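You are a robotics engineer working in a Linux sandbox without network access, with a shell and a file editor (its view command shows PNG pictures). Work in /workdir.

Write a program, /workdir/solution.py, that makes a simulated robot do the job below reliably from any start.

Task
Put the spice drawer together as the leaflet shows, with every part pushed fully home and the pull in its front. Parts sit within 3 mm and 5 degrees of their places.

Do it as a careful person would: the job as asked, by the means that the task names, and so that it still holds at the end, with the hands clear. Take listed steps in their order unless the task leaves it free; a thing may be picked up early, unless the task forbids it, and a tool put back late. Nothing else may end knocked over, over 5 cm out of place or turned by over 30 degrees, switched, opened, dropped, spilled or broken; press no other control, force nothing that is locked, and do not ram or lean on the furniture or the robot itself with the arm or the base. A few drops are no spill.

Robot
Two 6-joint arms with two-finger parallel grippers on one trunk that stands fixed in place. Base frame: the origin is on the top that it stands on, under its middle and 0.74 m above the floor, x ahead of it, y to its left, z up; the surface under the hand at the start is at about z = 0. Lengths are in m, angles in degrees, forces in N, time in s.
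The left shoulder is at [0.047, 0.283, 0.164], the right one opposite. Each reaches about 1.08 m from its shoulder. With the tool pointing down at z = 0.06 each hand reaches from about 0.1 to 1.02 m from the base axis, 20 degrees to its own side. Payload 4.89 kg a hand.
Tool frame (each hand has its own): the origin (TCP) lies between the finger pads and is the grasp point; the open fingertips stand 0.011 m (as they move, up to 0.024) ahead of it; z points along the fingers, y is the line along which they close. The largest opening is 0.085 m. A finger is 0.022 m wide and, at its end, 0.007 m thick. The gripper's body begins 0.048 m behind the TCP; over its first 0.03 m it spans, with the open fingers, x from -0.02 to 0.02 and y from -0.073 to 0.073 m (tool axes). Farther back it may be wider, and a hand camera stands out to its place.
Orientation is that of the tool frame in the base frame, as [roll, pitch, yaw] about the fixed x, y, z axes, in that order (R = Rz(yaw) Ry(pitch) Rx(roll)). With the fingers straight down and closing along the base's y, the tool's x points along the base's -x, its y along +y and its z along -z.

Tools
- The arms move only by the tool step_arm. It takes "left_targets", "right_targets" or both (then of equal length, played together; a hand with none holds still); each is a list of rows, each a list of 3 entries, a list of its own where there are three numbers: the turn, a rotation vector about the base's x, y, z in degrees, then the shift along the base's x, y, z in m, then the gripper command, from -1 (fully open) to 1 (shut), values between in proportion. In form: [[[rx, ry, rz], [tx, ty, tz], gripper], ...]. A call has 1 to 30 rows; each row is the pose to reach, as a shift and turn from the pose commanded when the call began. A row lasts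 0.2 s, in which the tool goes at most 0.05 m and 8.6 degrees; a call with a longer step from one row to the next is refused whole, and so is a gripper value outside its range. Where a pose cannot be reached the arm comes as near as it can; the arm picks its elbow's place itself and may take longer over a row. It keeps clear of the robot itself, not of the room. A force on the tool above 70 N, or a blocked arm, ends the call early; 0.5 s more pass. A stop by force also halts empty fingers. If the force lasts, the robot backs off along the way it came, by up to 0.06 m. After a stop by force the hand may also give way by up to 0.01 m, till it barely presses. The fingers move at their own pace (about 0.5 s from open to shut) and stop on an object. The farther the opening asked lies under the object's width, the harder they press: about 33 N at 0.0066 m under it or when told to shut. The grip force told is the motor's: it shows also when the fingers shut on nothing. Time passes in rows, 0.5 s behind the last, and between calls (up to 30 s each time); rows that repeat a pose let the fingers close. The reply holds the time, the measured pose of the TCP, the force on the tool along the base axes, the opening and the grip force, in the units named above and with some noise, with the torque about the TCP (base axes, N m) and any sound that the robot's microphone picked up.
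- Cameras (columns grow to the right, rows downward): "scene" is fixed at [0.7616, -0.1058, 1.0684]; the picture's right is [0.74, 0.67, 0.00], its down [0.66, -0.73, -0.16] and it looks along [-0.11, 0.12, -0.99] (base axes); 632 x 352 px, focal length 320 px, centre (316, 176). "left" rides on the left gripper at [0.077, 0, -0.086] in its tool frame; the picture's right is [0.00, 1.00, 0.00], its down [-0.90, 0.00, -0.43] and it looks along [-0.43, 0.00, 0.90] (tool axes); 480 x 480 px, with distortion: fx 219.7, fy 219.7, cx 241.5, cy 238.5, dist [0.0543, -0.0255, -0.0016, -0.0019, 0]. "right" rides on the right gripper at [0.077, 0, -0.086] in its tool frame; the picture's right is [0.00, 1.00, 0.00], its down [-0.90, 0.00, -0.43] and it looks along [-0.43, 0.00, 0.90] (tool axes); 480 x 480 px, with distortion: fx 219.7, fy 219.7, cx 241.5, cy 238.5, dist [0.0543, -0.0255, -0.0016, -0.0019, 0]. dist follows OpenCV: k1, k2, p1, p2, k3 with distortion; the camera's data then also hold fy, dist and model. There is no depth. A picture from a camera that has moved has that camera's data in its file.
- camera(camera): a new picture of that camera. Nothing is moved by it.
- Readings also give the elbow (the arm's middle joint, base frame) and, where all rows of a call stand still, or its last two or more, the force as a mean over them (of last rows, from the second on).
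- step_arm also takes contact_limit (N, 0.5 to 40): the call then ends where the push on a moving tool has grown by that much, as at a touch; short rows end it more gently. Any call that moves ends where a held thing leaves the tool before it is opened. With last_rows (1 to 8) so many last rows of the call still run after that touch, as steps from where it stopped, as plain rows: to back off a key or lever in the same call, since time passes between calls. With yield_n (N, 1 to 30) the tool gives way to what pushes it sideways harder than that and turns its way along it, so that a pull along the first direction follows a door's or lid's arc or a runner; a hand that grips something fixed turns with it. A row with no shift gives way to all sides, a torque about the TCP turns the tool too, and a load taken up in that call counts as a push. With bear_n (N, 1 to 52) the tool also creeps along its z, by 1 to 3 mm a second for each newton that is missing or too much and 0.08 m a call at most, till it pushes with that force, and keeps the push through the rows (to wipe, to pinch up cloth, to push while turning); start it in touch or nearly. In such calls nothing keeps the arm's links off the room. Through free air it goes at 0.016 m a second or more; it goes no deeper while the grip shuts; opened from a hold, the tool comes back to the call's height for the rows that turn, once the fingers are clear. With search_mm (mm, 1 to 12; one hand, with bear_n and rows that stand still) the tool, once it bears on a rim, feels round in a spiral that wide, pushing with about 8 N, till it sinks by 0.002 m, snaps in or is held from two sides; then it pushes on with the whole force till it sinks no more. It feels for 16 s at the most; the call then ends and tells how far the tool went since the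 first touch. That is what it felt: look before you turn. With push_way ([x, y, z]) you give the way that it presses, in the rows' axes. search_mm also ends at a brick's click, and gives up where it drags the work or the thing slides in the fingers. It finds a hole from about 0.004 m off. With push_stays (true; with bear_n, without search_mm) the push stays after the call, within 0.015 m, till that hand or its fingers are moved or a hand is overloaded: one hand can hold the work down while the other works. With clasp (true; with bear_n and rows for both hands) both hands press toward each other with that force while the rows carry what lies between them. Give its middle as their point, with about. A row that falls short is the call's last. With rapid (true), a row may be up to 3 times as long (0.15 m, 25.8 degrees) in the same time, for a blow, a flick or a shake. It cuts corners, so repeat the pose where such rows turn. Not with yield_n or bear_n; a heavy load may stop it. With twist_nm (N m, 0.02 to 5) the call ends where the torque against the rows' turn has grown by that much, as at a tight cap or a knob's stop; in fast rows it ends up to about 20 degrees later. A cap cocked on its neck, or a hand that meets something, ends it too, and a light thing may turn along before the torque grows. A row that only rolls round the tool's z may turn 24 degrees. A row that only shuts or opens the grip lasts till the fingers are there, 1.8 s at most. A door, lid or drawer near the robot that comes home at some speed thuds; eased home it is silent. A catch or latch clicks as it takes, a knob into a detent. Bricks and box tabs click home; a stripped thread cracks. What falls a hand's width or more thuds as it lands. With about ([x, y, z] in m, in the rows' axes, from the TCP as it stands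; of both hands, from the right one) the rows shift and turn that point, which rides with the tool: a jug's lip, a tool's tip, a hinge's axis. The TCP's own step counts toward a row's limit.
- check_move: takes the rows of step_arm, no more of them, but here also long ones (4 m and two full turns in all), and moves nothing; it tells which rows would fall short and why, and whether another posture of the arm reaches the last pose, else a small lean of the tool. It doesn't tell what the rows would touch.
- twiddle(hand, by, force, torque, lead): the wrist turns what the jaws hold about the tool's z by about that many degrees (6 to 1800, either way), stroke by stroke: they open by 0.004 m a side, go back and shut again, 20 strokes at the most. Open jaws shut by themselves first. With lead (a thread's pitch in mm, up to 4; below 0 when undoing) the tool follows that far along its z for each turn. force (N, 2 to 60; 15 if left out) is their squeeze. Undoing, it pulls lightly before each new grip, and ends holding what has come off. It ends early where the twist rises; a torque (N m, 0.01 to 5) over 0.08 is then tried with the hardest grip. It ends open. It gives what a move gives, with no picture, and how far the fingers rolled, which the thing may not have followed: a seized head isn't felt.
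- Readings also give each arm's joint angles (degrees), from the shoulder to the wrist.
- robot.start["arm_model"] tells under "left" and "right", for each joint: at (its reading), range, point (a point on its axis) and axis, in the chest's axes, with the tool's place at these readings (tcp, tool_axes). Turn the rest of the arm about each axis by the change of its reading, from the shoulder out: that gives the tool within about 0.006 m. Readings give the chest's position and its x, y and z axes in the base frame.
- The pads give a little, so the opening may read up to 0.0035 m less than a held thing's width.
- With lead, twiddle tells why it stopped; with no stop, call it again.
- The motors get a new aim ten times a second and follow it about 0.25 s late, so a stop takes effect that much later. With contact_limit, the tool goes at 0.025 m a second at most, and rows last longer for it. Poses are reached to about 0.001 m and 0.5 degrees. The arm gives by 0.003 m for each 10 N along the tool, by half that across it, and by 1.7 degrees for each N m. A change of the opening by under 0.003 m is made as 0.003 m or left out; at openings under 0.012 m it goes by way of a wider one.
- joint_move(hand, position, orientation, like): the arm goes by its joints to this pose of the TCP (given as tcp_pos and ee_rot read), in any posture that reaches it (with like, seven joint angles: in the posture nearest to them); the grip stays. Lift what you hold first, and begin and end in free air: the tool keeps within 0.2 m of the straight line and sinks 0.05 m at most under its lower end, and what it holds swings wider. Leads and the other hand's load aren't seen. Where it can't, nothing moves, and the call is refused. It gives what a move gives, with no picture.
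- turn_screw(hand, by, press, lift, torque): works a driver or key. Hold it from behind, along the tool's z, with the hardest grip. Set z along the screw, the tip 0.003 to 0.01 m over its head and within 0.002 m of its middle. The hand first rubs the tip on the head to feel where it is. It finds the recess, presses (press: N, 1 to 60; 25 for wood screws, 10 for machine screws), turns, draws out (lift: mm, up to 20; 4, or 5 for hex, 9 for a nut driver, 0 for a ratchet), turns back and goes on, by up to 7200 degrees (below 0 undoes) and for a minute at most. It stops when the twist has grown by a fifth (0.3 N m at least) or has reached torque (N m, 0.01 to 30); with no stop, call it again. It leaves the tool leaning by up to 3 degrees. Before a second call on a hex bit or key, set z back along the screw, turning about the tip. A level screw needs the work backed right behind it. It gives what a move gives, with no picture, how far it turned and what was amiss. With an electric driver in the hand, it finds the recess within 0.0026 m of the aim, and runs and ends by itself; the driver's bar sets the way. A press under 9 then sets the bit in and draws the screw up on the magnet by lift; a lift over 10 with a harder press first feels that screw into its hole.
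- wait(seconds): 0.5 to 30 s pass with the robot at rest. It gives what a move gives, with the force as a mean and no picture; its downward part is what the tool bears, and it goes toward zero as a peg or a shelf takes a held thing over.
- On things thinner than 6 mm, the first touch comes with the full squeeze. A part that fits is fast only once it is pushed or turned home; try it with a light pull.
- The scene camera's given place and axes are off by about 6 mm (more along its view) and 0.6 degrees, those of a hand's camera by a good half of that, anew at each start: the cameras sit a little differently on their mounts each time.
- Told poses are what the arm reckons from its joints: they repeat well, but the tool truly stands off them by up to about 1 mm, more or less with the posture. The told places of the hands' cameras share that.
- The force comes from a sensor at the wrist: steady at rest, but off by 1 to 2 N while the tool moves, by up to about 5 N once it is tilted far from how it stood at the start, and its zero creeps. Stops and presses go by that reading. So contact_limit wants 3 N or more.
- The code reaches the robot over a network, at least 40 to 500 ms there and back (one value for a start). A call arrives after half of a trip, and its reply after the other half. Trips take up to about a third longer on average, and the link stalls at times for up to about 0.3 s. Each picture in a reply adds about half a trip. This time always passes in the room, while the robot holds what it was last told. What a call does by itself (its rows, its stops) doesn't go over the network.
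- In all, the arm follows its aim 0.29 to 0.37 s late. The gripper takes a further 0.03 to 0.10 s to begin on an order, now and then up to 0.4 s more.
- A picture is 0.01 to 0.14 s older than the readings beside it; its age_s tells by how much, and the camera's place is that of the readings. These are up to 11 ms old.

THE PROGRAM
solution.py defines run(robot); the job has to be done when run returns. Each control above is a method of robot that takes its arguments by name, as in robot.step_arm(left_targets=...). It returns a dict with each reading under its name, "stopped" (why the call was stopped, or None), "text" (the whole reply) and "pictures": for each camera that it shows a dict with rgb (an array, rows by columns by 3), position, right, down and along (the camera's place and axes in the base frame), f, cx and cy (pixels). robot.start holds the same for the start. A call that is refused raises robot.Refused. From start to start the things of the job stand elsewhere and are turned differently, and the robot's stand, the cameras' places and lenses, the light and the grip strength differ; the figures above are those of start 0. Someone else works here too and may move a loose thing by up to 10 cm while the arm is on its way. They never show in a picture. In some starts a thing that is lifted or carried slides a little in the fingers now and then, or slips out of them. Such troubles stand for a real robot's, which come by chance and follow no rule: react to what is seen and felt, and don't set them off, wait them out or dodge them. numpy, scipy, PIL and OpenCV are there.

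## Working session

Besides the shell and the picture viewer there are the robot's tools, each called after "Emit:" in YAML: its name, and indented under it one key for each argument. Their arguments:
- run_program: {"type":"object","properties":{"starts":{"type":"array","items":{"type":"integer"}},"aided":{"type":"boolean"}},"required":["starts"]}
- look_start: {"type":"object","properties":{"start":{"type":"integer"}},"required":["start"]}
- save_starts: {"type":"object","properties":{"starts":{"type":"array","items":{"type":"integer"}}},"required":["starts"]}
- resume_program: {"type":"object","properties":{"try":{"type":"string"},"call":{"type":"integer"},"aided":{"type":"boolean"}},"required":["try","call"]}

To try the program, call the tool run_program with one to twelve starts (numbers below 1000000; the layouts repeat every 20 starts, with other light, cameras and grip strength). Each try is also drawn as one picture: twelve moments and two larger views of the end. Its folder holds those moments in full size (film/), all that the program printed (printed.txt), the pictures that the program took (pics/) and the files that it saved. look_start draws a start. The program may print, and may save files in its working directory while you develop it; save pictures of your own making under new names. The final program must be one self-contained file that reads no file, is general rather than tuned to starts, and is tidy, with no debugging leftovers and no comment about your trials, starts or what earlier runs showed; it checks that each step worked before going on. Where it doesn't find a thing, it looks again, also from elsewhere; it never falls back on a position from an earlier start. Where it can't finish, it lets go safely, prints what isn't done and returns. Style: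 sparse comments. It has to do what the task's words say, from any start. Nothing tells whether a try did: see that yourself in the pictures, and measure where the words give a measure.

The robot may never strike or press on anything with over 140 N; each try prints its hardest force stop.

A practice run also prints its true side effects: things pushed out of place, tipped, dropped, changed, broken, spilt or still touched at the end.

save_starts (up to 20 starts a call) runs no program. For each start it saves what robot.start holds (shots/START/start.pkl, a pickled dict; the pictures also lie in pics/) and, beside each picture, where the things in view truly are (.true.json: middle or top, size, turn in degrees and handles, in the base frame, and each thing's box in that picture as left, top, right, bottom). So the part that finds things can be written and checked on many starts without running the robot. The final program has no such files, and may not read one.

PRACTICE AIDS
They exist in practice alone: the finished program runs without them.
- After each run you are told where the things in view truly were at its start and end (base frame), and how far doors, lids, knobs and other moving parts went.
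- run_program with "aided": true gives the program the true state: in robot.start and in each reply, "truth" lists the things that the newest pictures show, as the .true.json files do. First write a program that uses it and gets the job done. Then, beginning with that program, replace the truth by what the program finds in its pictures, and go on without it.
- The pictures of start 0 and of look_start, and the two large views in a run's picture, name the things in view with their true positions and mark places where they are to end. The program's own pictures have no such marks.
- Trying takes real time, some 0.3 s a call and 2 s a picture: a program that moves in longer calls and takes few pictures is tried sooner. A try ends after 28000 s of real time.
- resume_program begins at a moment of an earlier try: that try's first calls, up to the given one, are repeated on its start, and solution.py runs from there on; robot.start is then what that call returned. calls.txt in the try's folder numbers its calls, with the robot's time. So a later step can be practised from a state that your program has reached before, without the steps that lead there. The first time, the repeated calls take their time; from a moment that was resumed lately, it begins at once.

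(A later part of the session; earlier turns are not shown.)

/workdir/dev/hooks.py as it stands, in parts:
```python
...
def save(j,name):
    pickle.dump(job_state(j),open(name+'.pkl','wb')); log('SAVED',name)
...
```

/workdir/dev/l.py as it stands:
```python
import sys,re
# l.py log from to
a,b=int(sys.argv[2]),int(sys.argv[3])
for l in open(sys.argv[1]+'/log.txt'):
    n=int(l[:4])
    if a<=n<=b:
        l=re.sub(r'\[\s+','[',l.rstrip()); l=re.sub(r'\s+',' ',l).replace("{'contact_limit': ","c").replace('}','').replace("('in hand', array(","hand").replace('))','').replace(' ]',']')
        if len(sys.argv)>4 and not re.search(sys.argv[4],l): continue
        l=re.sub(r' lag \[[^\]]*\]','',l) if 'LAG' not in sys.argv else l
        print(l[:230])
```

```bash
cd /workdir; cp -r src bak/src_056; cat dev/ev.sh; dev/ev.sh 056 2>&1 | head -60
```

```text
for r in runs/$1*; do echo == $r; python3 dev/l.py $r 0 3000 "FORCED|TROUBLE|search|CHOOSE.*True|SHOVE" | awk '$1>24' | sed -e 's/TROUBLE/!/' -e 's/slipped out of the fingers/slipped/' | cut -c1-130; done
== runs/056_start161
== runs/056_start163
== runs/056_start166
== runs/056_start168
== runs/056_start170
== runs/056_start172
== runs/056_start174
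 31 111 ! the right side slipped
 53 160 search right side 0.90 [56.99 160.21 9.07 -0.06 -0.03 -0.21] mid [524.24 204.9 34.98]
 85 261 ! the left side has slid in the fingers
 121 336 search left side 0.85 [44.47 -159.23 20.56 -97. 0.28 -0.38] mid [512.15 -88.5 17.26]
 126 381 CHOOSE left side right [-107. -16.55 26. -0. 127.28 127.28] 52.0 24 True strain 0
 279 753 ! the long divider has slid in the fingers
== runs/056_start179
 195 495 ! the long divider slipped
 217 543 search long divider 0.88 [-50.31 240.19 21.37 13.78 -103.84 10.56] mid [482.84 130.37 17.12]
 222 586 CHOOSE long divider left [21.22 63. 17.85 -69.28 -69.28 69.28] 35.7 24 True strain 0
 231 608 ! the long divider slipped
 253 656 search long divider 0.89 [-50.16 248.96 22.9 16.32 -105.7 12.04] mid [483.35 138.49 18.02]
 258 700 CHOOSE long divider left [21.2 63. 17.85 -69.28 -69.28 69.28] 35.7 24 True strain 0
```

View /workdir/runs/056_start174/film.png

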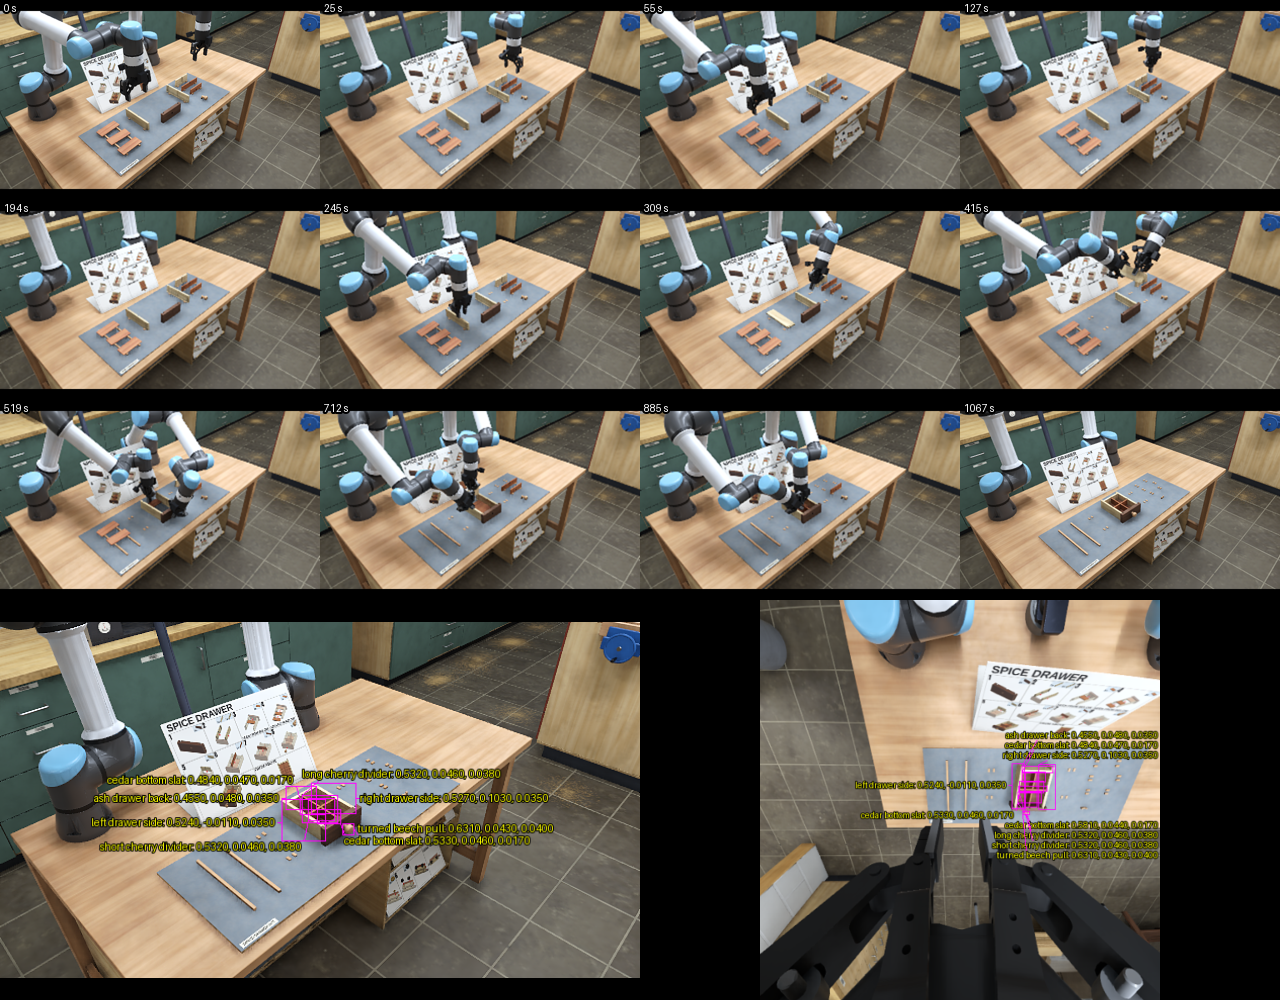

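```bash
cd /workdir; ls runs/056_start168 | grep -v '^[vs][0-9]' ; ls runs/056_start168/film; cat start0/pics/000_scene.json | head -60; ls shots | head -3; cat shots/0/pics/*scene*.true.json | python3 -c "
import sys,json
d=json.load(sys.stdin)
for t in (d if isinstance(d,list) else d.get('things',d)): print(t)
" | cut -c1-420
```

```text
calls.txt
film
film.png
log.txt
pics
printed.txt
solution.py
00_0s.png
01_24s.png
02_54s.png
03_111s.png
04_145s.png
05_189s.png
06_240s.png
07_299s.png
08_372s.png
09_464s.png
10_577s.png
11_691s.png
{"position": [0.7616, -0.1058, 1.0684], "right": [0.7439, 0.6683, 0.0], "down": [0.6596, -0.7343, -0.1602], "along": [-0.107, 0.1192, -0.9871], "f": 320.2, "cx": 316.0, "cy": 176.0, "age_s": 0.045}0
1
10
{'name': 'left drawer side', 'centre': [0.521, -0.115, 0.035], 'size': [0.01, 0.174, 0.052], 'yaw': 90.0, 'tilt': 0, 'foot_top_z': [0.009, 0.061], 'box': [236, 160, 279, 199]}
{'name': 'right drawer side', 'centre': [0.521, 0.205, 0.035], 'size': [0.01, 0.174, 0.052], 'yaw': 90.0, 'tilt': 0, 'foot_top_z': [0.009, 0.061], 'box': [303, 89, 344, 129]}
{'name': 'cedar bottom slat', 'centre': [0.455, -0.255, 0.021], 'size': [0.113, 0.048, 0.006], 'yaw': 93.0, 'tilt': 0, 'foot_top_z': [0.018, 0.024], 'box': [205, 183, 231, 217]}
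{'name': 'cedar bottom slat', 'centre': [0.54, -0.255, 0.021], 'size': [0.113, 0.048, 0.006], 'yaw': 88.0, 'tilt': 0, 'foot_top_z': [0.018, 0.024], 'box': [215, 199, 251, 234]}
{'name': 'cedar bottom slat', 'centre': [0.625, -0.255, 0.021], 'size': [0.113, 0.048, 0.006], 'yaw': 92.0, 'tilt': 0, 'foot_top_z': [0.018, 0.024], 'box': [235, 216, 269, 253]}
{'name': 'ash drawer back', 'centre': [0.44, 0.335, 0.035], 'size': [0.112, 0.01, 0.052], 'yaw': 90.0, 'tilt': 0, 'foot_top_z': [0.009, 0.061], 'box': [319, 52, 343, 83]}
{'name': 'long cherry divider', 'centre': [0.5, 0.345, 0.027], 'size': [0.152, 0.006, 0.036], 'yaw': 90.0, 'tilt': 0, 'foot_top_z': [0.009, 0.045], 'box': [330, 64, 359, 96]}
{'name': 'short cherry divider', 'centre': [0.56, 0.335, 0.027], 'size': [0.109, 0.006, 0.036], 'yaw': 90.0, 'tilt': 0, 'foot_top_z': [0.009, 0.045], 'box': [346, 82, 363, 104]}
{'name': 'turned beech pull', 'centre': [0.649, 0.301, 0.022], 'size': [0.026, 0.026, 0.038], 'yaw': 90.0, 'tilt': 90, 'foot_top_z': [0.008, 0.036], 'box': [365, 111, 376, 121]}
{'name': 'walnut drawer front', 'centre': [0.614, 0.045, 0.038], 'size': [0.14, 0.018, 0.058], 'yaw': 90.0, 'tilt': 0, 'foot_top_z': [0.009, 0.067], 'box': [295, 143, 329, 181]}
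{'name': 'spice drawer kit board', 'centre': [0.55, 0.045, 0.011], 'size': [0.86, 0.34, 0.021], 'yaw': 90.0, 'tilt': 0, 'foot_top_z': [0.0, 0.021], 'box': [179, 34, 417, 285]}
```

```bash
cd /workdir; python3 -c "
from PIL import Image
ims=[]
for r in ('056_start168','056_start166','056_start172'):
    im=Image.open('runs/%s/film.png'%r); ims.append(im.crop((220,740,460,900)).resize((720,480),Image.LANCZOS)); ims.append(im.crop((920,700,1160,860)).resize((720,480),Image.LANCZOS))
o=Image.new('RGB',(1440,1440))
for k,i in enumerate(ims): o.paste(i,((k%2)*720,(k//2)*480))
o.save('v/marks.png')
"
```

```text
(no output)
```

View /workdir/v/marks.png

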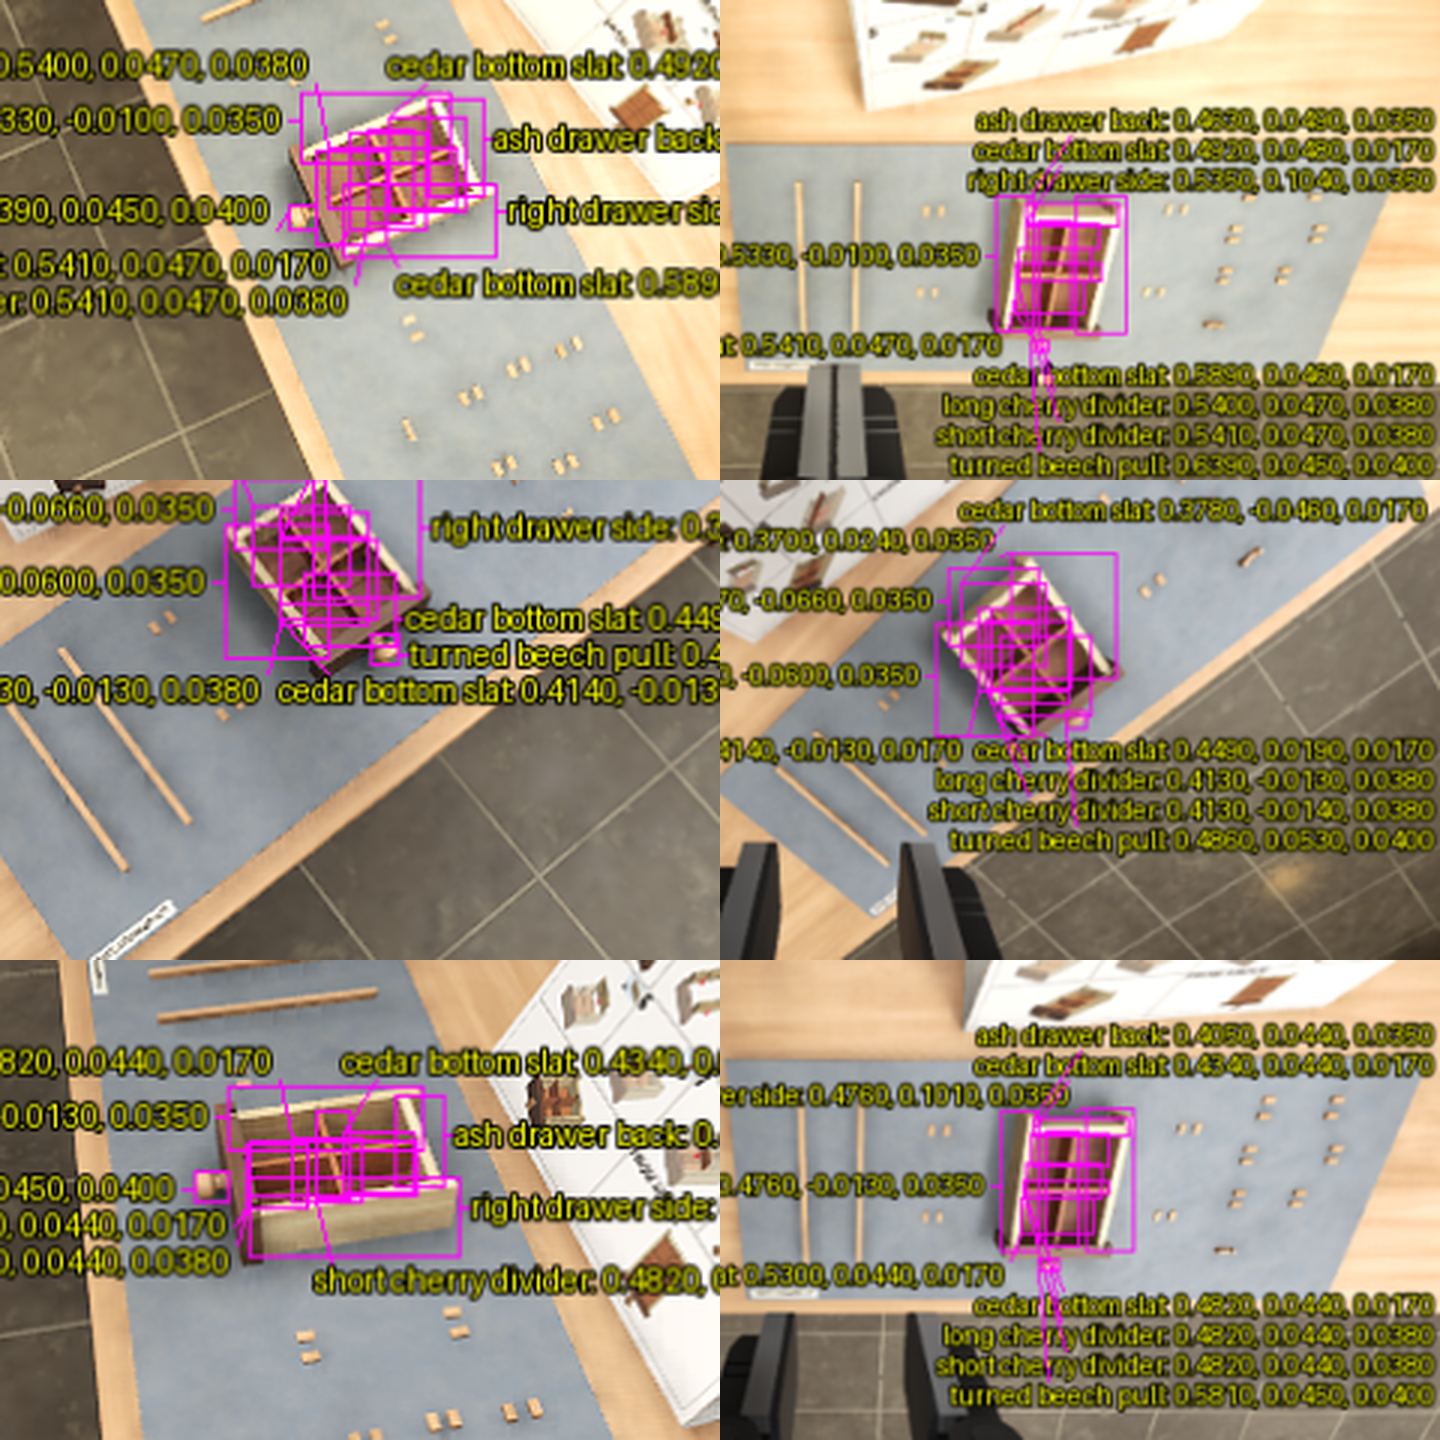

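View /workdir/start0/pics/000_left.png

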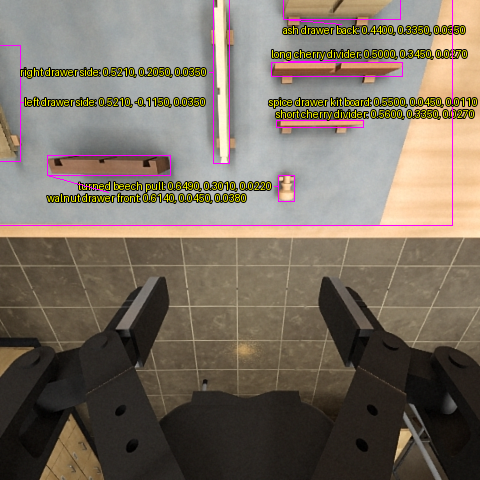

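```bash
cd /workdir; cat src/*.py > solution.py; python3 -m py_compile solution.py; python3 -m pyflakes solution.py 2>&1 | head; grep -n "open(\|truth\|pickle" solution.py | head; cp solution.py bak/solution_057.py
```

```text
python3.13: No module named pyflakes
```

Emit:
run_program:
  starts: [200,201,202,203,204,205,206,207,208,209,210,211]

```text
start 200: the program ran to its end; ended at 586 s after 267 calls; force stops 0; side effects: none; picture: runs/057_start200/film.png
truly, at the start (base frame, m): left drawer side middle [0.521, -0.115, 0.035], turned 90.0 degrees; right drawer side middle [0.521, 0.205, 0.035], turned 90.0 degrees; cedar bottom slat middle [0.455, -0.255, 0.021], turned 93.0 degrees; cedar bottom slat middle [0.54, -0.255, 0.021], turned 88.0 degrees; cedar bottom slat middle [0.625, -0.255, 0.021], turned 92.0 degrees; ash drawer back middle [0.44, 0.335, 0.035], turned 90.0 degrees; long cherry divider middle [0.5, 0.345, 0.027], turned 90.0 degrees; short cherry divider middle [0.56, 0.335, 0.027], turned 90.0 degrees; turned beech pull middle [0.649, 0.301, 0.022], turned 90.0 degrees; walnut drawer front middle [0.614, 0.045, 0.038], turned 90.0 degrees; spice drawer kit board middle [0.55, 0.045, 0.011], turned 90.0 degrees
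truly, at the end (base frame, m): left drawer side middle [0.526, -0.012, 0.035], turned 90.0 degrees; right drawer side middle [0.528, 0.103, 0.035], turned 89.0 degrees; cedar bottom slat middle [0.534, 0.045, 0.017], turned 89.0 degrees; cedar bottom slat middle [0.582, 0.044, 0.017], turned 89.0 degrees; cedar bottom slat middle [0.486, 0.046, 0.017], turned 89.0 degrees; ash drawer back middle [0.456, 0.046, 0.035], turned 89.0 degrees; long cherry divider middle [0.533, 0.045, 0.038], turned 0.0 degrees; short cherry divider middle [0.533, 0.045, 0.038], turned -91.0 degrees; turned beech pull middle [0.632, 0.044, 0.04], turned 90.0 degrees
The drawer is put together.

start 201: the program ran to its end; ended at 597 s after 269 calls; force stops 0; side effects: none; picture: runs/057_start201/film.png
truly, at the start (base frame, m): left drawer side middle [0.521, -0.115, 0.035], turned 90.0 degrees; right drawer side middle [0.521, 0.205, 0.035], turned 90.0 degrees; cedar bottom slat middle [0.455, -0.255, 0.021], turned 93.0 degrees; cedar bottom slat middle [0.54, -0.255, 0.021], turned 88.0 degrees; cedar bottom slat middle [0.625, -0.255, 0.021], turned 92.0 degrees; ash drawer back middle [0.44, 0.335, 0.035], turned 90.0 degrees; long cherry divider middle [0.5, 0.345, 0.027], turned 90.0 degrees; short cherry divider middle [0.56, 0.335, 0.027], turned 90.0 degrees; turned beech pull middle [0.649, 0.301, 0.022], turned 90.0 degrees; walnut drawer front middle [0.614, 0.045, 0.038], turned 90.0 degrees; spice drawer kit board middle [0.55, 0.045, 0.011], turned 90.0 degrees
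truly, at the end (base frame, m): left drawer side middle [0.527, -0.013, 0.035], turned 90.0 degrees; right drawer side middle [0.529, 0.102, 0.035], turned 89.0 degrees; cedar bottom slat middle [0.487, 0.045, 0.017], turned 89.0 degrees; cedar bottom slat middle [0.583, 0.044, 0.017], turned 89.0 degrees; cedar bottom slat middle [0.535, 0.044, 0.017], turned 89.0 degrees; ash drawer back middle [0.457, 0.045, 0.035], turned 89.0 degrees; long cherry divider middle [0.535, 0.044, 0.038], turned 0.0 degrees; short cherry divider middle [0.535, 0.044, 0.038], turned -91.0 degrees; turned beech pull middle [0.633, 0.043, 0.04], turned 91.0 degrees
The drawer is put together.

start 202: the program ran to its end; ended at 676 s after 305 calls; force stops 0; side effects: none; picture: runs/057_start202/film.png
truly, at the start (base frame, m): left drawer side middle [0.521, -0.165, 0.035], turned 90.0 degrees; right drawer side middle [0.521, 0.155, 0.035], turned 90.0 degrees; cedar bottom slat middle [0.455, -0.305, 0.021], turned 93.0 degrees; cedar bottom slat middle [0.54, -0.305, 0.021], turned 88.0 degrees; cedar bottom slat middle [0.625, -0.305, 0.021], turned 92.0 degrees; ash drawer back middle [0.44, 0.285, 0.035], turned 90.0 degrees; long cherry divider middle [0.5, 0.295, 0.027], turned 90.0 degrees; short cherry divider middle [0.56, 0.285, 0.027], turned 90.0 degrees; turned beech pull middle [0.649, 0.251, 0.022], turned 90.0 degrees; walnut drawer front middle [0.614, -0.005, 0.038], turned 90.0 degrees; spice drawer kit board middle [0.55, -0.005, 0.011], turned 90.0 degrees
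truly, at the end (base frame, m): left drawer side middle [0.537, -0.068, 0.035], turned 96.0 degrees; right drawer side middle [0.528, 0.046, 0.035], turned 95.0 degrees; cedar bottom slat middle [0.587, -0.005, 0.017], turned -85.0 degrees; cedar bottom slat middle [0.539, -0.01, 0.017], turned -85.0 degrees; cedar bottom slat middle [0.491, -0.015, 0.017], turned -85.0 degrees; ash drawer back middle [0.462, -0.018, 0.035], turned 95.0 degrees; long cherry divider middle [0.539, -0.011, 0.038], turned 5.0 degrees; short cherry divider middle [0.539, -0.011, 0.038], turned -85.0 degrees; turned beech pull middle [0.637, -0.002, 0.04], turned 96.0 degrees
The drawer is put together.

start 203: the program ran to its end; ended at 1624 s after 767 calls; force stops 0; side effects: none; picture: runs/057_start203/film.png
truly, at the start (base frame, m): left drawer side middle [0.521, -0.115, 0.035], turned 90.0 degrees; right drawer side middle [0.521, 0.205, 0.035], turned 90.0 degrees; cedar bottom slat middle [0.455, -0.255, 0.021], turned 93.0 degrees; cedar bottom slat middle [0.54, -0.255, 0.021], turned 88.0 degrees; cedar bottom slat middle [0.625, -0.255, 0.021], turned 92.0 degrees; ash drawer back middle [0.44, 0.335, 0.035], turned 90.0 degrees; long cherry divider middle [0.5, 0.345, 0.027], turned 90.0 degrees; short cherry divider middle [0.56, 0.335, 0.027], turned 90.0 degrees; turned beech pull middle [0.649, 0.301, 0.022], turned 90.0 degrees; walnut drawer front middle [0.614, 0.045, 0.038], turned 90.0 degrees; spice drawer kit board middle [0.55, 0.045, 0.011], turned 90.0 degrees; spice drawer leaflet middle [0.217, 0.027, 0.133], turned 76.0 degrees
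truly, at the end (base frame, m): left drawer side middle [0.529, -0.116, 0.035], turned 90.0 degrees; right drawer side middle [0.53, -0.001, 0.035], turned 89.0 degrees; cedar bottom slat middle [0.488, -0.058, 0.017], turned 90.0 degrees; cedar bottom slat middle [0.584, -0.058, 0.017], turned 90.0 degrees; cedar bottom slat middle [0.536, -0.058, 0.017], turned 90.0 degrees; ash drawer back middle [0.458, -0.058, 0.038], turned 90.0 degrees; long cherry divider middle [0.5, 0.346, 0.027], turned 90.0 degrees; short cherry divider middle [0.56, 0.335, 0.027], turned 90.0 degrees; turned beech pull middle [0.649, 0.301, 0.022], turned 94.0 degrees
Not finished: the long divider has slid in the fingers. Still to set in: long divider, short divider, pull.

start 204: the program ran to its end; ended at 718 s after 324 calls; force stops 0; side effects: none; picture: runs/057_start204/film.png
truly, at the start (base frame, m): left drawer side middle [0.521, -0.215, 0.035], turned 90.0 degrees; right drawer side middle [0.521, 0.105, 0.035], turned 90.0 degrees; cedar bottom slat middle [0.455, -0.355, 0.021], turned 93.0 degrees; cedar bottom slat middle [0.54, -0.355, 0.021], turned 88.0 degrees; cedar bottom slat middle [0.625, -0.355, 0.021], turned 92.0 degrees; ash drawer back middle [0.44, 0.235, 0.035], turned 90.0 degrees; long cherry divider middle [0.5, 0.245, 0.027], turned 90.0 degrees; short cherry divider middle [0.56, 0.235, 0.027], turned 90.0 degrees; turned beech pull middle [0.649, 0.201, 0.022], turned 90.0 degrees; walnut drawer front middle [0.614, -0.055, 0.038], turned 90.0 degrees; spice drawer kit board middle [0.55, -0.055, 0.011], turned 90.0 degrees; spice drawer leaflet middle [0.204, 0.025, 0.133], turned 93.0 degrees
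truly, at the end (base frame, m): left drawer side middle [0.539, -0.106, 0.035], turned 87.0 degrees; right drawer side middle [0.545, 0.008, 0.035], turned 87.0 degrees; cedar bottom slat middle [0.549, -0.049, 0.017], turned -93.0 degrees; cedar bottom slat middle [0.597, -0.052, 0.017], turned -93.0 degrees; cedar bottom slat middle [0.5, -0.046, 0.017], turned -93.0 degrees; ash drawer back middle [0.471, -0.045, 0.035], turned 87.0 degrees; long cherry divider middle [0.548, -0.049, 0.038], turned 177.0 degrees; short cherry divider middle [0.548, -0.049, 0.038], turned 87.0 degrees; turned beech pull middle [0.647, -0.054, 0.04], turned 88.0 degrees
The drawer is put together.

start 205: the program ran to its end; ended at 607 s after 266 calls; force stops 0; side effects: none; picture: runs/057_start205/film.png
truly, at the start (base frame, m): left drawer side middle [0.471, -0.215, 0.035], turned 90.0 degrees; right drawer side middle [0.471, 0.105, 0.035], turned 90.0 degrees; cedar bottom slat middle [0.405, -0.355, 0.021], turned 93.0 degrees; cedar bottom slat middle [0.49, -0.355, 0.021], turned 88.0 degrees; cedar bottom slat middle [0.575, -0.355, 0.021], turned 92.0 degrees; ash drawer back middle [0.39, 0.235, 0.035], turned 90.0 degrees; long cherry divider middle [0.45, 0.245, 0.027], turned 90.0 degrees; short cherry divider middle [0.51, 0.235, 0.027], turned 90.0 degrees; turned beech pull middle [0.599, 0.201, 0.022], turned 90.0 degrees; walnut drawer front middle [0.564, -0.055, 0.038], turned 90.0 degrees; spice drawer kit board middle [0.5, -0.055, 0.011], turned 90.0 degrees; spice drawer leaflet middle [0.188, 0.008, 0.133], turned 87.0 degrees
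truly, at the end (base frame, m): left drawer side middle [0.476, -0.112, 0.035], turned 90.0 degrees; right drawer side middle [0.477, 0.003, 0.035], turned 89.0 degrees; cedar bottom slat middle [0.483, -0.055, 0.017], turned -90.0 degrees; cedar bottom slat middle [0.531, -0.055, 0.017], turned -91.0 degrees; cedar bottom slat middle [0.435, -0.054, 0.017], turned -90.0 degrees; ash drawer back middle [0.405, -0.055, 0.035], turned 89.0 degrees; long cherry divider middle [0.483, -0.055, 0.038], turned 180.0 degrees; short cherry divider middle [0.483, -0.055, 0.038], turned 89.0 degrees; turned beech pull middle [0.581, -0.056, 0.04], turned 91.0 degrees
The drawer is put together.

start 206: the program ran to its end; ended at 689 s after 269 calls; force stops 0; side effects: none; picture: runs/057_start206/film.png
truly, at the start (base frame, m): left drawer side middle [0.52, -0.137, 0.035], turned 135.0 degrees; right drawer side middle [0.294, 0.089, 0.035], turned 135.0 degrees; cedar bottom slat middle [0.573, -0.283, 0.021], turned 138.0 degrees; cedar bottom slat middle [0.633, -0.223, 0.021], turned 133.0 degrees; cedar bottom slat middle [0.693, -0.163, 0.021], turned 137.0 degrees; ash drawer back middle [0.145, 0.124, 0.035], turned 135.0 degrees; long cherry divider middle [0.18, 0.173, 0.027], turned 135.0 degrees; short cherry divider middle [0.23, 0.209, 0.027], turned 135.0 degrees; turned beech pull middle [0.317, 0.248, 0.022], turned 135.0 degrees; walnut drawer front middle [0.473, 0.042, 0.038], turned 135.0 degrees; spice drawer kit board middle [0.428, -0.004, 0.011], turned 135.0 degrees
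truly, at the end (base frame, m): left drawer side middle [0.451, -0.059, 0.035], turned 133.0 degrees; right drawer side middle [0.373, 0.024, 0.035], turned 133.0 degrees; cedar bottom slat middle [0.381, -0.046, 0.017], turned -47.0 degrees; cedar bottom slat middle [0.452, 0.02, 0.017], turned -47.0 degrees; cedar bottom slat middle [0.417, -0.013, 0.017], turned 133.0 degrees; ash drawer back middle [0.36, -0.066, 0.035], turned 133.0 degrees; long cherry divider middle [0.416, -0.013, 0.038], turned -137.0 degrees; short cherry divider middle [0.416, -0.013, 0.038], turned -47.0 degrees; turned beech pull middle [0.488, 0.055, 0.04], turned 134.0 degrees
The drawer is put together.

start 207: the program ran to its end; ended at 583 s after 257 calls; force stops 0; side effects: none; picture: runs/057_start207/film.png
truly, at the start (base frame, m): left drawer side middle [0.521, -0.115, 0.035], turned 90.0 degrees; right drawer side middle [0.521, 0.205, 0.035], turned 90.0 degrees; cedar bottom slat middle [0.455, -0.255, 0.021], turned 93.0 degrees; cedar bottom slat middle [0.54, -0.255, 0.021], turned 88.0 degrees; cedar bottom slat middle [0.625, -0.255, 0.021], turned 92.0 degrees; ash drawer back middle [0.44, 0.335, 0.035], turned 90.0 degrees; long cherry divider middle [0.5, 0.345, 0.027], turned 90.0 degrees; short cherry divider middle [0.56, 0.335, 0.027], turned 90.0 degrees; turned beech pull middle [0.649, 0.301, 0.022], turned 90.0 degrees; walnut drawer front middle [0.614, 0.045, 0.038], turned 90.0 degrees; spice drawer kit board middle [0.55, 0.045, 0.011], turned 90.0 degrees; spice drawer leaflet middle [0.235, 0.114, 0.133], turned 85.0 degrees
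truly, at the end (base frame, m): left drawer side middle [0.527, -0.014, 0.035], turned 91.0 degrees; right drawer side middle [0.525, 0.101, 0.035], turned 90.0 degrees; cedar bottom slat middle [0.485, 0.044, 0.017], turned 91.0 degrees; cedar bottom slat middle [0.581, 0.044, 0.017], turned 91.0 degrees; cedar bottom slat middle [0.533, 0.044, 0.017], turned 91.0 degrees; ash drawer back middle [0.455, 0.042, 0.035], turned 91.0 degrees; long cherry divider middle [0.533, 0.043, 0.038], turned 1.0 degrees; short cherry divider middle [0.533, 0.043, 0.038], turned -89.0 degrees; turned beech pull middle [0.631, 0.045, 0.04], turned 91.0 degrees
The drawer is put together.

start 208: the program ran to its end; ended at 647 s after 287 calls; force stops 0; side effects: none; picture: runs/057_start208/film.png
truly, at the start (base frame, m): left drawer side middle [0.521, -0.115, 0.035], turned 90.0 degrees; right drawer side middle [0.521, 0.205, 0.035], turned 90.0 degrees; cedar bottom slat middle [0.455, -0.255, 0.021], turned 93.0 degrees; cedar bottom slat middle [0.54, -0.255, 0.021], turned 88.0 degrees; cedar bottom slat middle [0.625, -0.255, 0.021], turned 92.0 degrees; ash drawer back middle [0.44, 0.335, 0.035], turned 90.0 degrees; long cherry divider middle [0.5, 0.345, 0.027], turned 90.0 degrees; short cherry divider middle [0.56, 0.335, 0.027], turned 90.0 degrees; turned beech pull middle [0.649, 0.301, 0.022], turned 90.0 degrees; walnut drawer front middle [0.614, 0.045, 0.038], turned 90.0 degrees; spice drawer kit board middle [0.55, 0.045, 0.011], turned 90.0 degrees; spice drawer leaflet middle [0.208, -0.018, 0.133], turned 101.0 degrees
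truly, at the end (base frame, m): left drawer side middle [0.526, -0.012, 0.035], turned 90.0 degrees; right drawer side middle [0.526, 0.103, 0.035], turned 89.0 degrees; cedar bottom slat middle [0.484, 0.046, 0.017], turned 90.0 degrees; cedar bottom slat middle [0.58, 0.045, 0.017], turned 90.0 degrees; cedar bottom slat middle [0.532, 0.046, 0.017], turned 90.0 degrees; ash drawer back middle [0.455, 0.045, 0.035], turned 90.0 degrees; long cherry divider middle [0.532, 0.045, 0.038], turned 0.0 degrees; short cherry divider middle [0.532, 0.045, 0.038], turned -90.0 degrees; turned beech pull middle [0.63, 0.045, 0.04], turned 91.0 degrees
The drawer is put together.

start 209: the program ran to its end; ended at 612 s after 265 calls; force stops 0; side effects: none; picture: runs/057_start209/film.png
truly, at the start (base frame, m): left drawer side middle [0.521, -0.115, 0.035], turned 90.0 degrees; right drawer side middle [0.521, 0.205, 0.035], turned 90.0 degrees; cedar bottom slat middle [0.455, -0.255, 0.021], turned 93.0 degrees; cedar bottom slat middle [0.54, -0.255, 0.021], turned 88.0 degrees; cedar bottom slat middle [0.625, -0.255, 0.021], turned 92.0 degrees; ash drawer back middle [0.44, 0.335, 0.035], turned 90.0 degrees; long cherry divider middle [0.5, 0.345, 0.027], turned 90.0 degrees; short cherry divider middle [0.56, 0.335, 0.027], turned 90.0 degrees; turned beech pull middle [0.649, 0.301, 0.022], turned 90.0 degrees; walnut drawer front middle [0.614, 0.045, 0.038], turned 90.0 degrees; spice drawer kit board middle [0.55, 0.045, 0.011], turned 90.0 degrees; spice drawer leaflet middle [0.217, 0.072, 0.133], turned 79.0 degrees
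truly, at the end (base frame, m): left drawer side middle [0.524, -0.011, 0.035], turned 89.0 degrees; right drawer side middle [0.526, 0.103, 0.035], turned 89.0 degrees; cedar bottom slat middle [0.484, 0.047, 0.017], turned 89.0 degrees; cedar bottom slat middle [0.58, 0.045, 0.017], turned 89.0 degrees; cedar bottom slat middle [0.532, 0.046, 0.017], turned 89.0 degrees; ash drawer back middle [0.454, 0.047, 0.035], turned 89.0 degrees; long cherry divider middle [0.532, 0.046, 0.038], turned -1.0 degrees; short cherry divider middle [0.532, 0.046, 0.038], turned -91.0 degrees; turned beech pull middle [0.63, 0.044, 0.04], turned 89.0 degrees
The drawer is put together.

start 210: the program ran to its end; ended at 642 s after 309 calls; force stops 0; side effects: none; picture: runs/057_start210/film.png
truly, at the start (base frame, m): left drawer side middle [0.521, -0.115, 0.035], turned 90.0 degrees; right drawer side middle [0.521, 0.205, 0.035], turned 90.0 degrees; cedar bottom slat middle [0.455, -0.255, 0.021], turned 93.0 degrees; cedar bottom slat middle [0.54, -0.255, 0.021], turned 88.0 degrees; cedar bottom slat middle [0.625, -0.255, 0.021], turned 92.0 degrees; ash drawer back middle [0.44, 0.335, 0.035], turned 90.0 degrees; long cherry divider middle [0.5, 0.345, 0.027], turned 90.0 degrees; short cherry divider middle [0.56, 0.335, 0.027], turned 90.0 degrees; turned beech pull middle [0.649, 0.301, 0.022], turned 90.0 degrees; walnut drawer front middle [0.614, 0.045, 0.038], turned 90.0 degrees; spice drawer kit board middle [0.55, 0.045, 0.011], turned 90.0 degrees; spice drawer leaflet middle [0.229, 0.118, 0.133], turned 98.0 degrees
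truly, at the end (base frame, m): left drawer side middle [0.528, -0.011, 0.035], turned 89.0 degrees; right drawer side middle [0.53, 0.103, 0.035], turned 89.0 degrees; cedar bottom slat middle [0.535, 0.046, 0.017], turned 89.0 degrees; cedar bottom slat middle [0.487, 0.047, 0.017], turned 89.0 degrees; cedar bottom slat middle [0.583, 0.046, 0.017], turned 89.0 degrees; ash drawer back middle [0.458, 0.047, 0.035], turned 89.0 degrees; long cherry divider middle [0.535, 0.046, 0.038], turned -1.0 degrees; short cherry divider middle [0.535, 0.046, 0.038], turned -91.0 degrees; turned beech pull middle [0.634, 0.045, 0.04], turned 91.0 degrees
The drawer is put together.

start 211: the program ran to its end; ended at 601 s after 259 calls; force stops 0; side effects: none; picture: runs/057_start211/film.png
truly, at the start (base frame, m): left drawer side middle [0.521, -0.215, 0.035], turned 90.0 degrees; right drawer side middle [0.521, 0.105, 0.035], turned 90.0 degrees; cedar bottom slat middle [0.455, -0.355, 0.021], turned 93.0 degrees; cedar bottom slat middle [0.54, -0.355, 0.021], turned 88.0 degrees; cedar bottom slat middle [0.625, -0.355, 0.021], turned 92.0 degrees; ash drawer back middle [0.44, 0.235, 0.035], turned 90.0 degrees; long cherry divider middle [0.5, 0.245, 0.027], turned 90.0 degrees; short cherry divider middle [0.56, 0.235, 0.027], turned 90.0 degrees; turned beech pull middle [0.649, 0.201, 0.022], turned 90.0 degrees; walnut drawer front middle [0.614, -0.055, 0.038], turned 90.0 degrees; spice drawer kit board middle [0.55, -0.055, 0.011], turned 90.0 degrees; spice drawer leaflet middle [0.219, -0.03, 0.133], turned 84.0 degrees
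truly, at the end (base frame, m): left drawer side middle [0.532, -0.114, 0.035], turned 92.0 degrees; right drawer side middle [0.528, 0.001, 0.035], turned 91.0 degrees; cedar bottom slat middle [0.585, -0.055, 0.017], turned -88.0 degrees; cedar bottom slat middle [0.537, -0.056, 0.017], turned -88.0 degrees; cedar bottom slat middle [0.489, -0.057, 0.017], turned -88.0 degrees; ash drawer back middle [0.459, -0.058, 0.035], turned 92.0 degrees; long cherry divider middle [0.536, -0.056, 0.038], turned -178.0 degrees; short cherry divider middle [0.537, -0.056, 0.038], turned 92.0 degrees; turned beech pull middle [0.635, -0.054, 0.04], turned 92.0 degrees
The drawer is put together.
```

View /workdir/runs/057_start203/film.png

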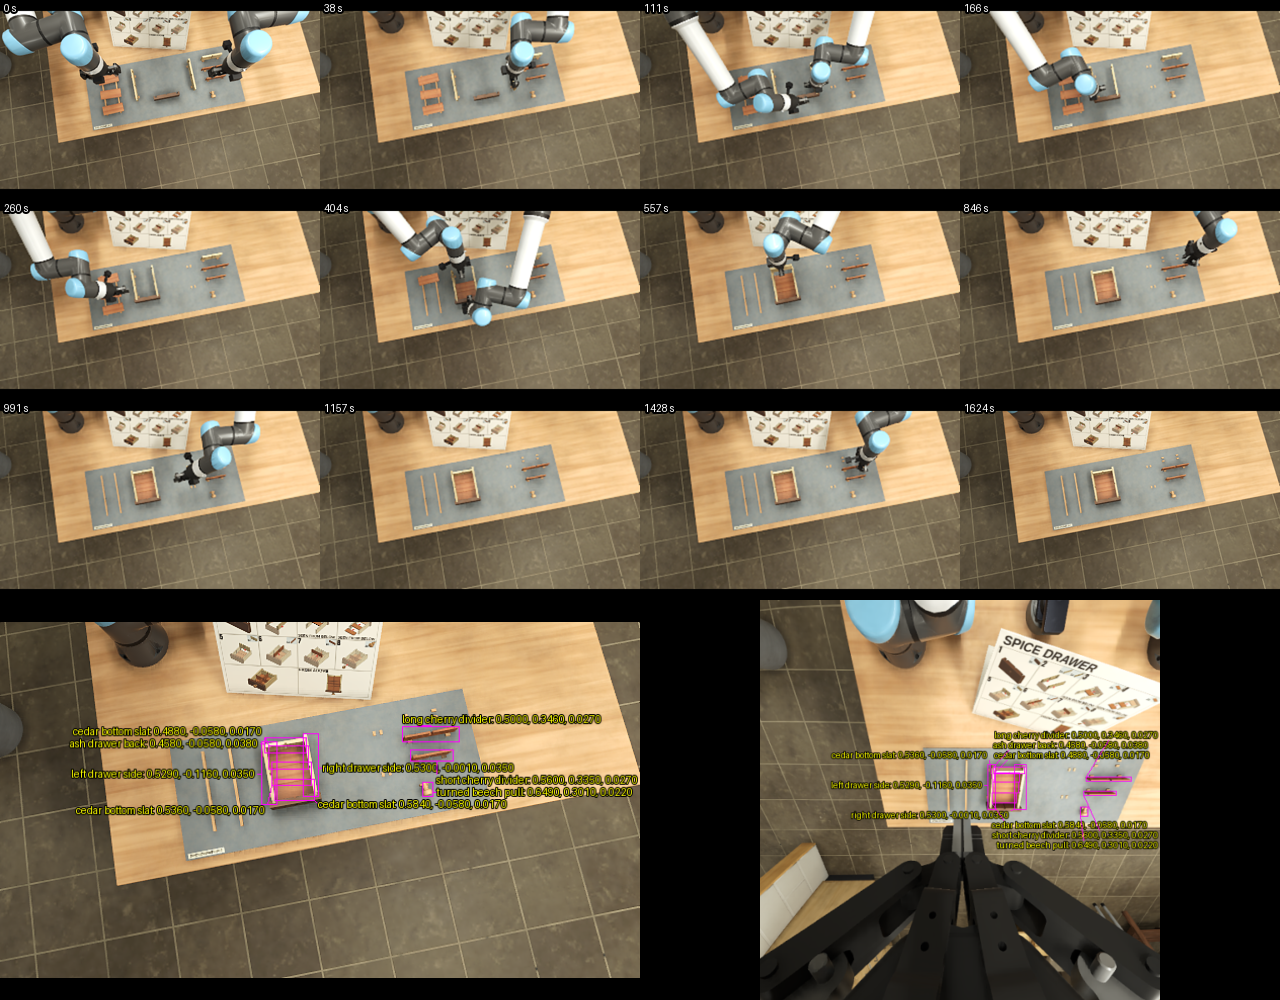

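```bash
cd /workdir; ls runs/057_start203/pics | wc -l; ls runs/057_start203/pics | head -8; head -5 runs/057_start203/calls.txt | cut -c1-300; cat dev/l.py; cat dev/mont.py
```

```text
430
000_left.json
000_left.png
000_right.json
000_right.png
000_scene.json
000_scene.png
005_left.json
005_left.png
1 5.6 s step_arm
2 11.0 s step_arm
3 11.2 s camera
4 11.5 s camera
5 17.0 s step_arm
import sys,re
# l.py log from to
a,b=int(sys.argv[2]),int(sys.argv[3])
for l in open(sys.argv[1]+'/log.txt'):
    n=int(l[:4])
    if a<=n<=b:
        l=re.sub(r'\[\s+','[',l.rstrip()); l=re.sub(r'\s+',' ',l).replace("{'contact_limit': ","c").replace('}','').replace("('in hand', array(","hand").replace('))','').replace(' ]',']')
        if len(sys.argv)>4 and not re.search(sys.argv[4],l): continue
        l=re.sub(r' lag \[[^\]]*\]','',l) if 'LAG' not in sys.argv else l
        print(l[:230])
import sys,cv2,numpy as np
# mont.py out cols scale x0,y0,x1,y1|- files...
out,cols,sc,crop=sys.argv[1],int(sys.argv[2]),float(sys.argv[3]),sys.argv[4]
ims=[]
for f in sys.argv[5:]:
    im=cv2.imread(f)
    if crop!='-':
        x0,y0,x1,y1=map(int,crop.split(',')); im=im[y0:y1,x0:x1]
    im=cv2.resize(im,None,fx=sc,fy=sc,interpolation=cv2.INTER_CUBIC)
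    cv2.putText(im,f.split('/')[-1][:-4],(3,14),0,0.5,(0,255,255),1)
    ims.append(im)
h=max(i.shape[0] for i in ims); w=max(i.shape[1] for i in ims)
W=np.zeros((h*-(-len(ims)//cols),w*cols,3),np.uint8)
for k,i in enumerate(ims): W[h*(k//cols):h*(k//cols)+i.shape[0],w*(k%cols):w*(k%cols)+i.shape[1]]=i
cv2.imwrite(out,W)
```

```bash
cd /workdir; awk '$2>90 && $2<270 {printf "%s:%s:%s ", $1,$2,substr($4,1,4)}' runs/057_start203/calls.txt; echo; ls runs/057_start203/pics/*.png | xargs -n1 basename | awk -F_ '$1>24 && $1<110' | tr '\n' ' '
```

```text
30:91.0:step 31:93.2:step 32:99.0:step 33:99.3:came 34:99.6:came 35:102.9:step 36:104.7:step 37:106.5:step 38:108.3:step 39:111.3:step 40:113.6:step 41:114.8:step 42:116.6:step 43:116.8:came 44:117.1:came 45:121.8:step 46:125.0:step 47:125.2:came 48:126.5:step 49:129.3:step 50:130.5:step 51:131.7:step 52:133.9:step 53:139.3:step 54:139.5:came 55:139.8:came 56:143.2:step 57:145.0:step 58:146.8:step 59:148.6:step 60:150.9:step 61:152.3:step 62:153.3:join 63:153.6:came 64:153.9:came 65:155.9:step 66:156.9:join 67:161.3:step 68:162.5:step 69:163.9:step 70:165.9:step 71:166.9:step 72:170.7:step 73:172.3:step 74:173.5:step 75:178.2:step 76:182.6:step 77:182.8:came 78:187.1:step 79:187.3:came 80:190.2:step 81:190.4:came 82:194.8:step 83:195.0:came 84:198.9:step 85:203.3:step 86:203.5:came 87:207.8:step 88:208.0:came 89:211.0:step 90:211.2:came 91:215.5:step 92:215.7:came 93:243.7:step 94:248.5:step 95:253.4:step 96:253.6:came 97:253.9:came 98:259.6:step 99:264.0:step 100:264.2:came 101:265.4:step 102:268.2:step 
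026_right.png 029_right.png 031_right.png 036_left.png 045_left.png 046_right.png 057_left.png 058_right.png 062_right.png 071_left.png 072_right.png 081_left.png 082_right.png 098_left.png 100_left.png 103_left.png 105_left.png 109_right.png 
```

```bash
cd /workdir; p=runs/057_start203/pics; python3 dev/mont.py v/m.png 4 0.8 - $p/045_left.png $p/046_right.png $p/057_left.png $p/058_right.png $p/062_right.png $p/071_left.png $p/072_right.png $p/081_left.png $p/082_right.png $p/098_left.png $p/100_left.png $p/103_left.png; cat $p/045_left.json; sed -n 28,45p runs/057_start203/calls.txt
```

```text
{"position": [0.4869, 0.1021, 0.2286], "right": [0.0082, 1.0, 0.0018], "down": [0.9029, -0.0082, 0.4297], "along": [0.4297, -0.002, -0.903], "f": 219.7, "cx": 241.5, "cy": 238.5, "fy": 219.7, "dist": [0.0543, -0.0255, -0.0016, -0.0019, 0], "model": "radial", "age_s": 0.033}28 88.4 s step_arm
29 89.8 s step_arm
30 91.0 s step_arm
31 93.2 s step_arm
32 99.0 s step_arm
33 99.3 s camera
34 99.6 s camera
35 102.9 s step_arm
36 104.7 s step_arm
37 106.5 s step_arm
38 108.3 s step_arm
39 111.3 s step_arm
40 113.6 s step_arm
41 114.8 s step_arm
42 116.6 s step_arm
43 116.8 s camera
44 117.1 s camera
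45 121.8 s step_arm
```

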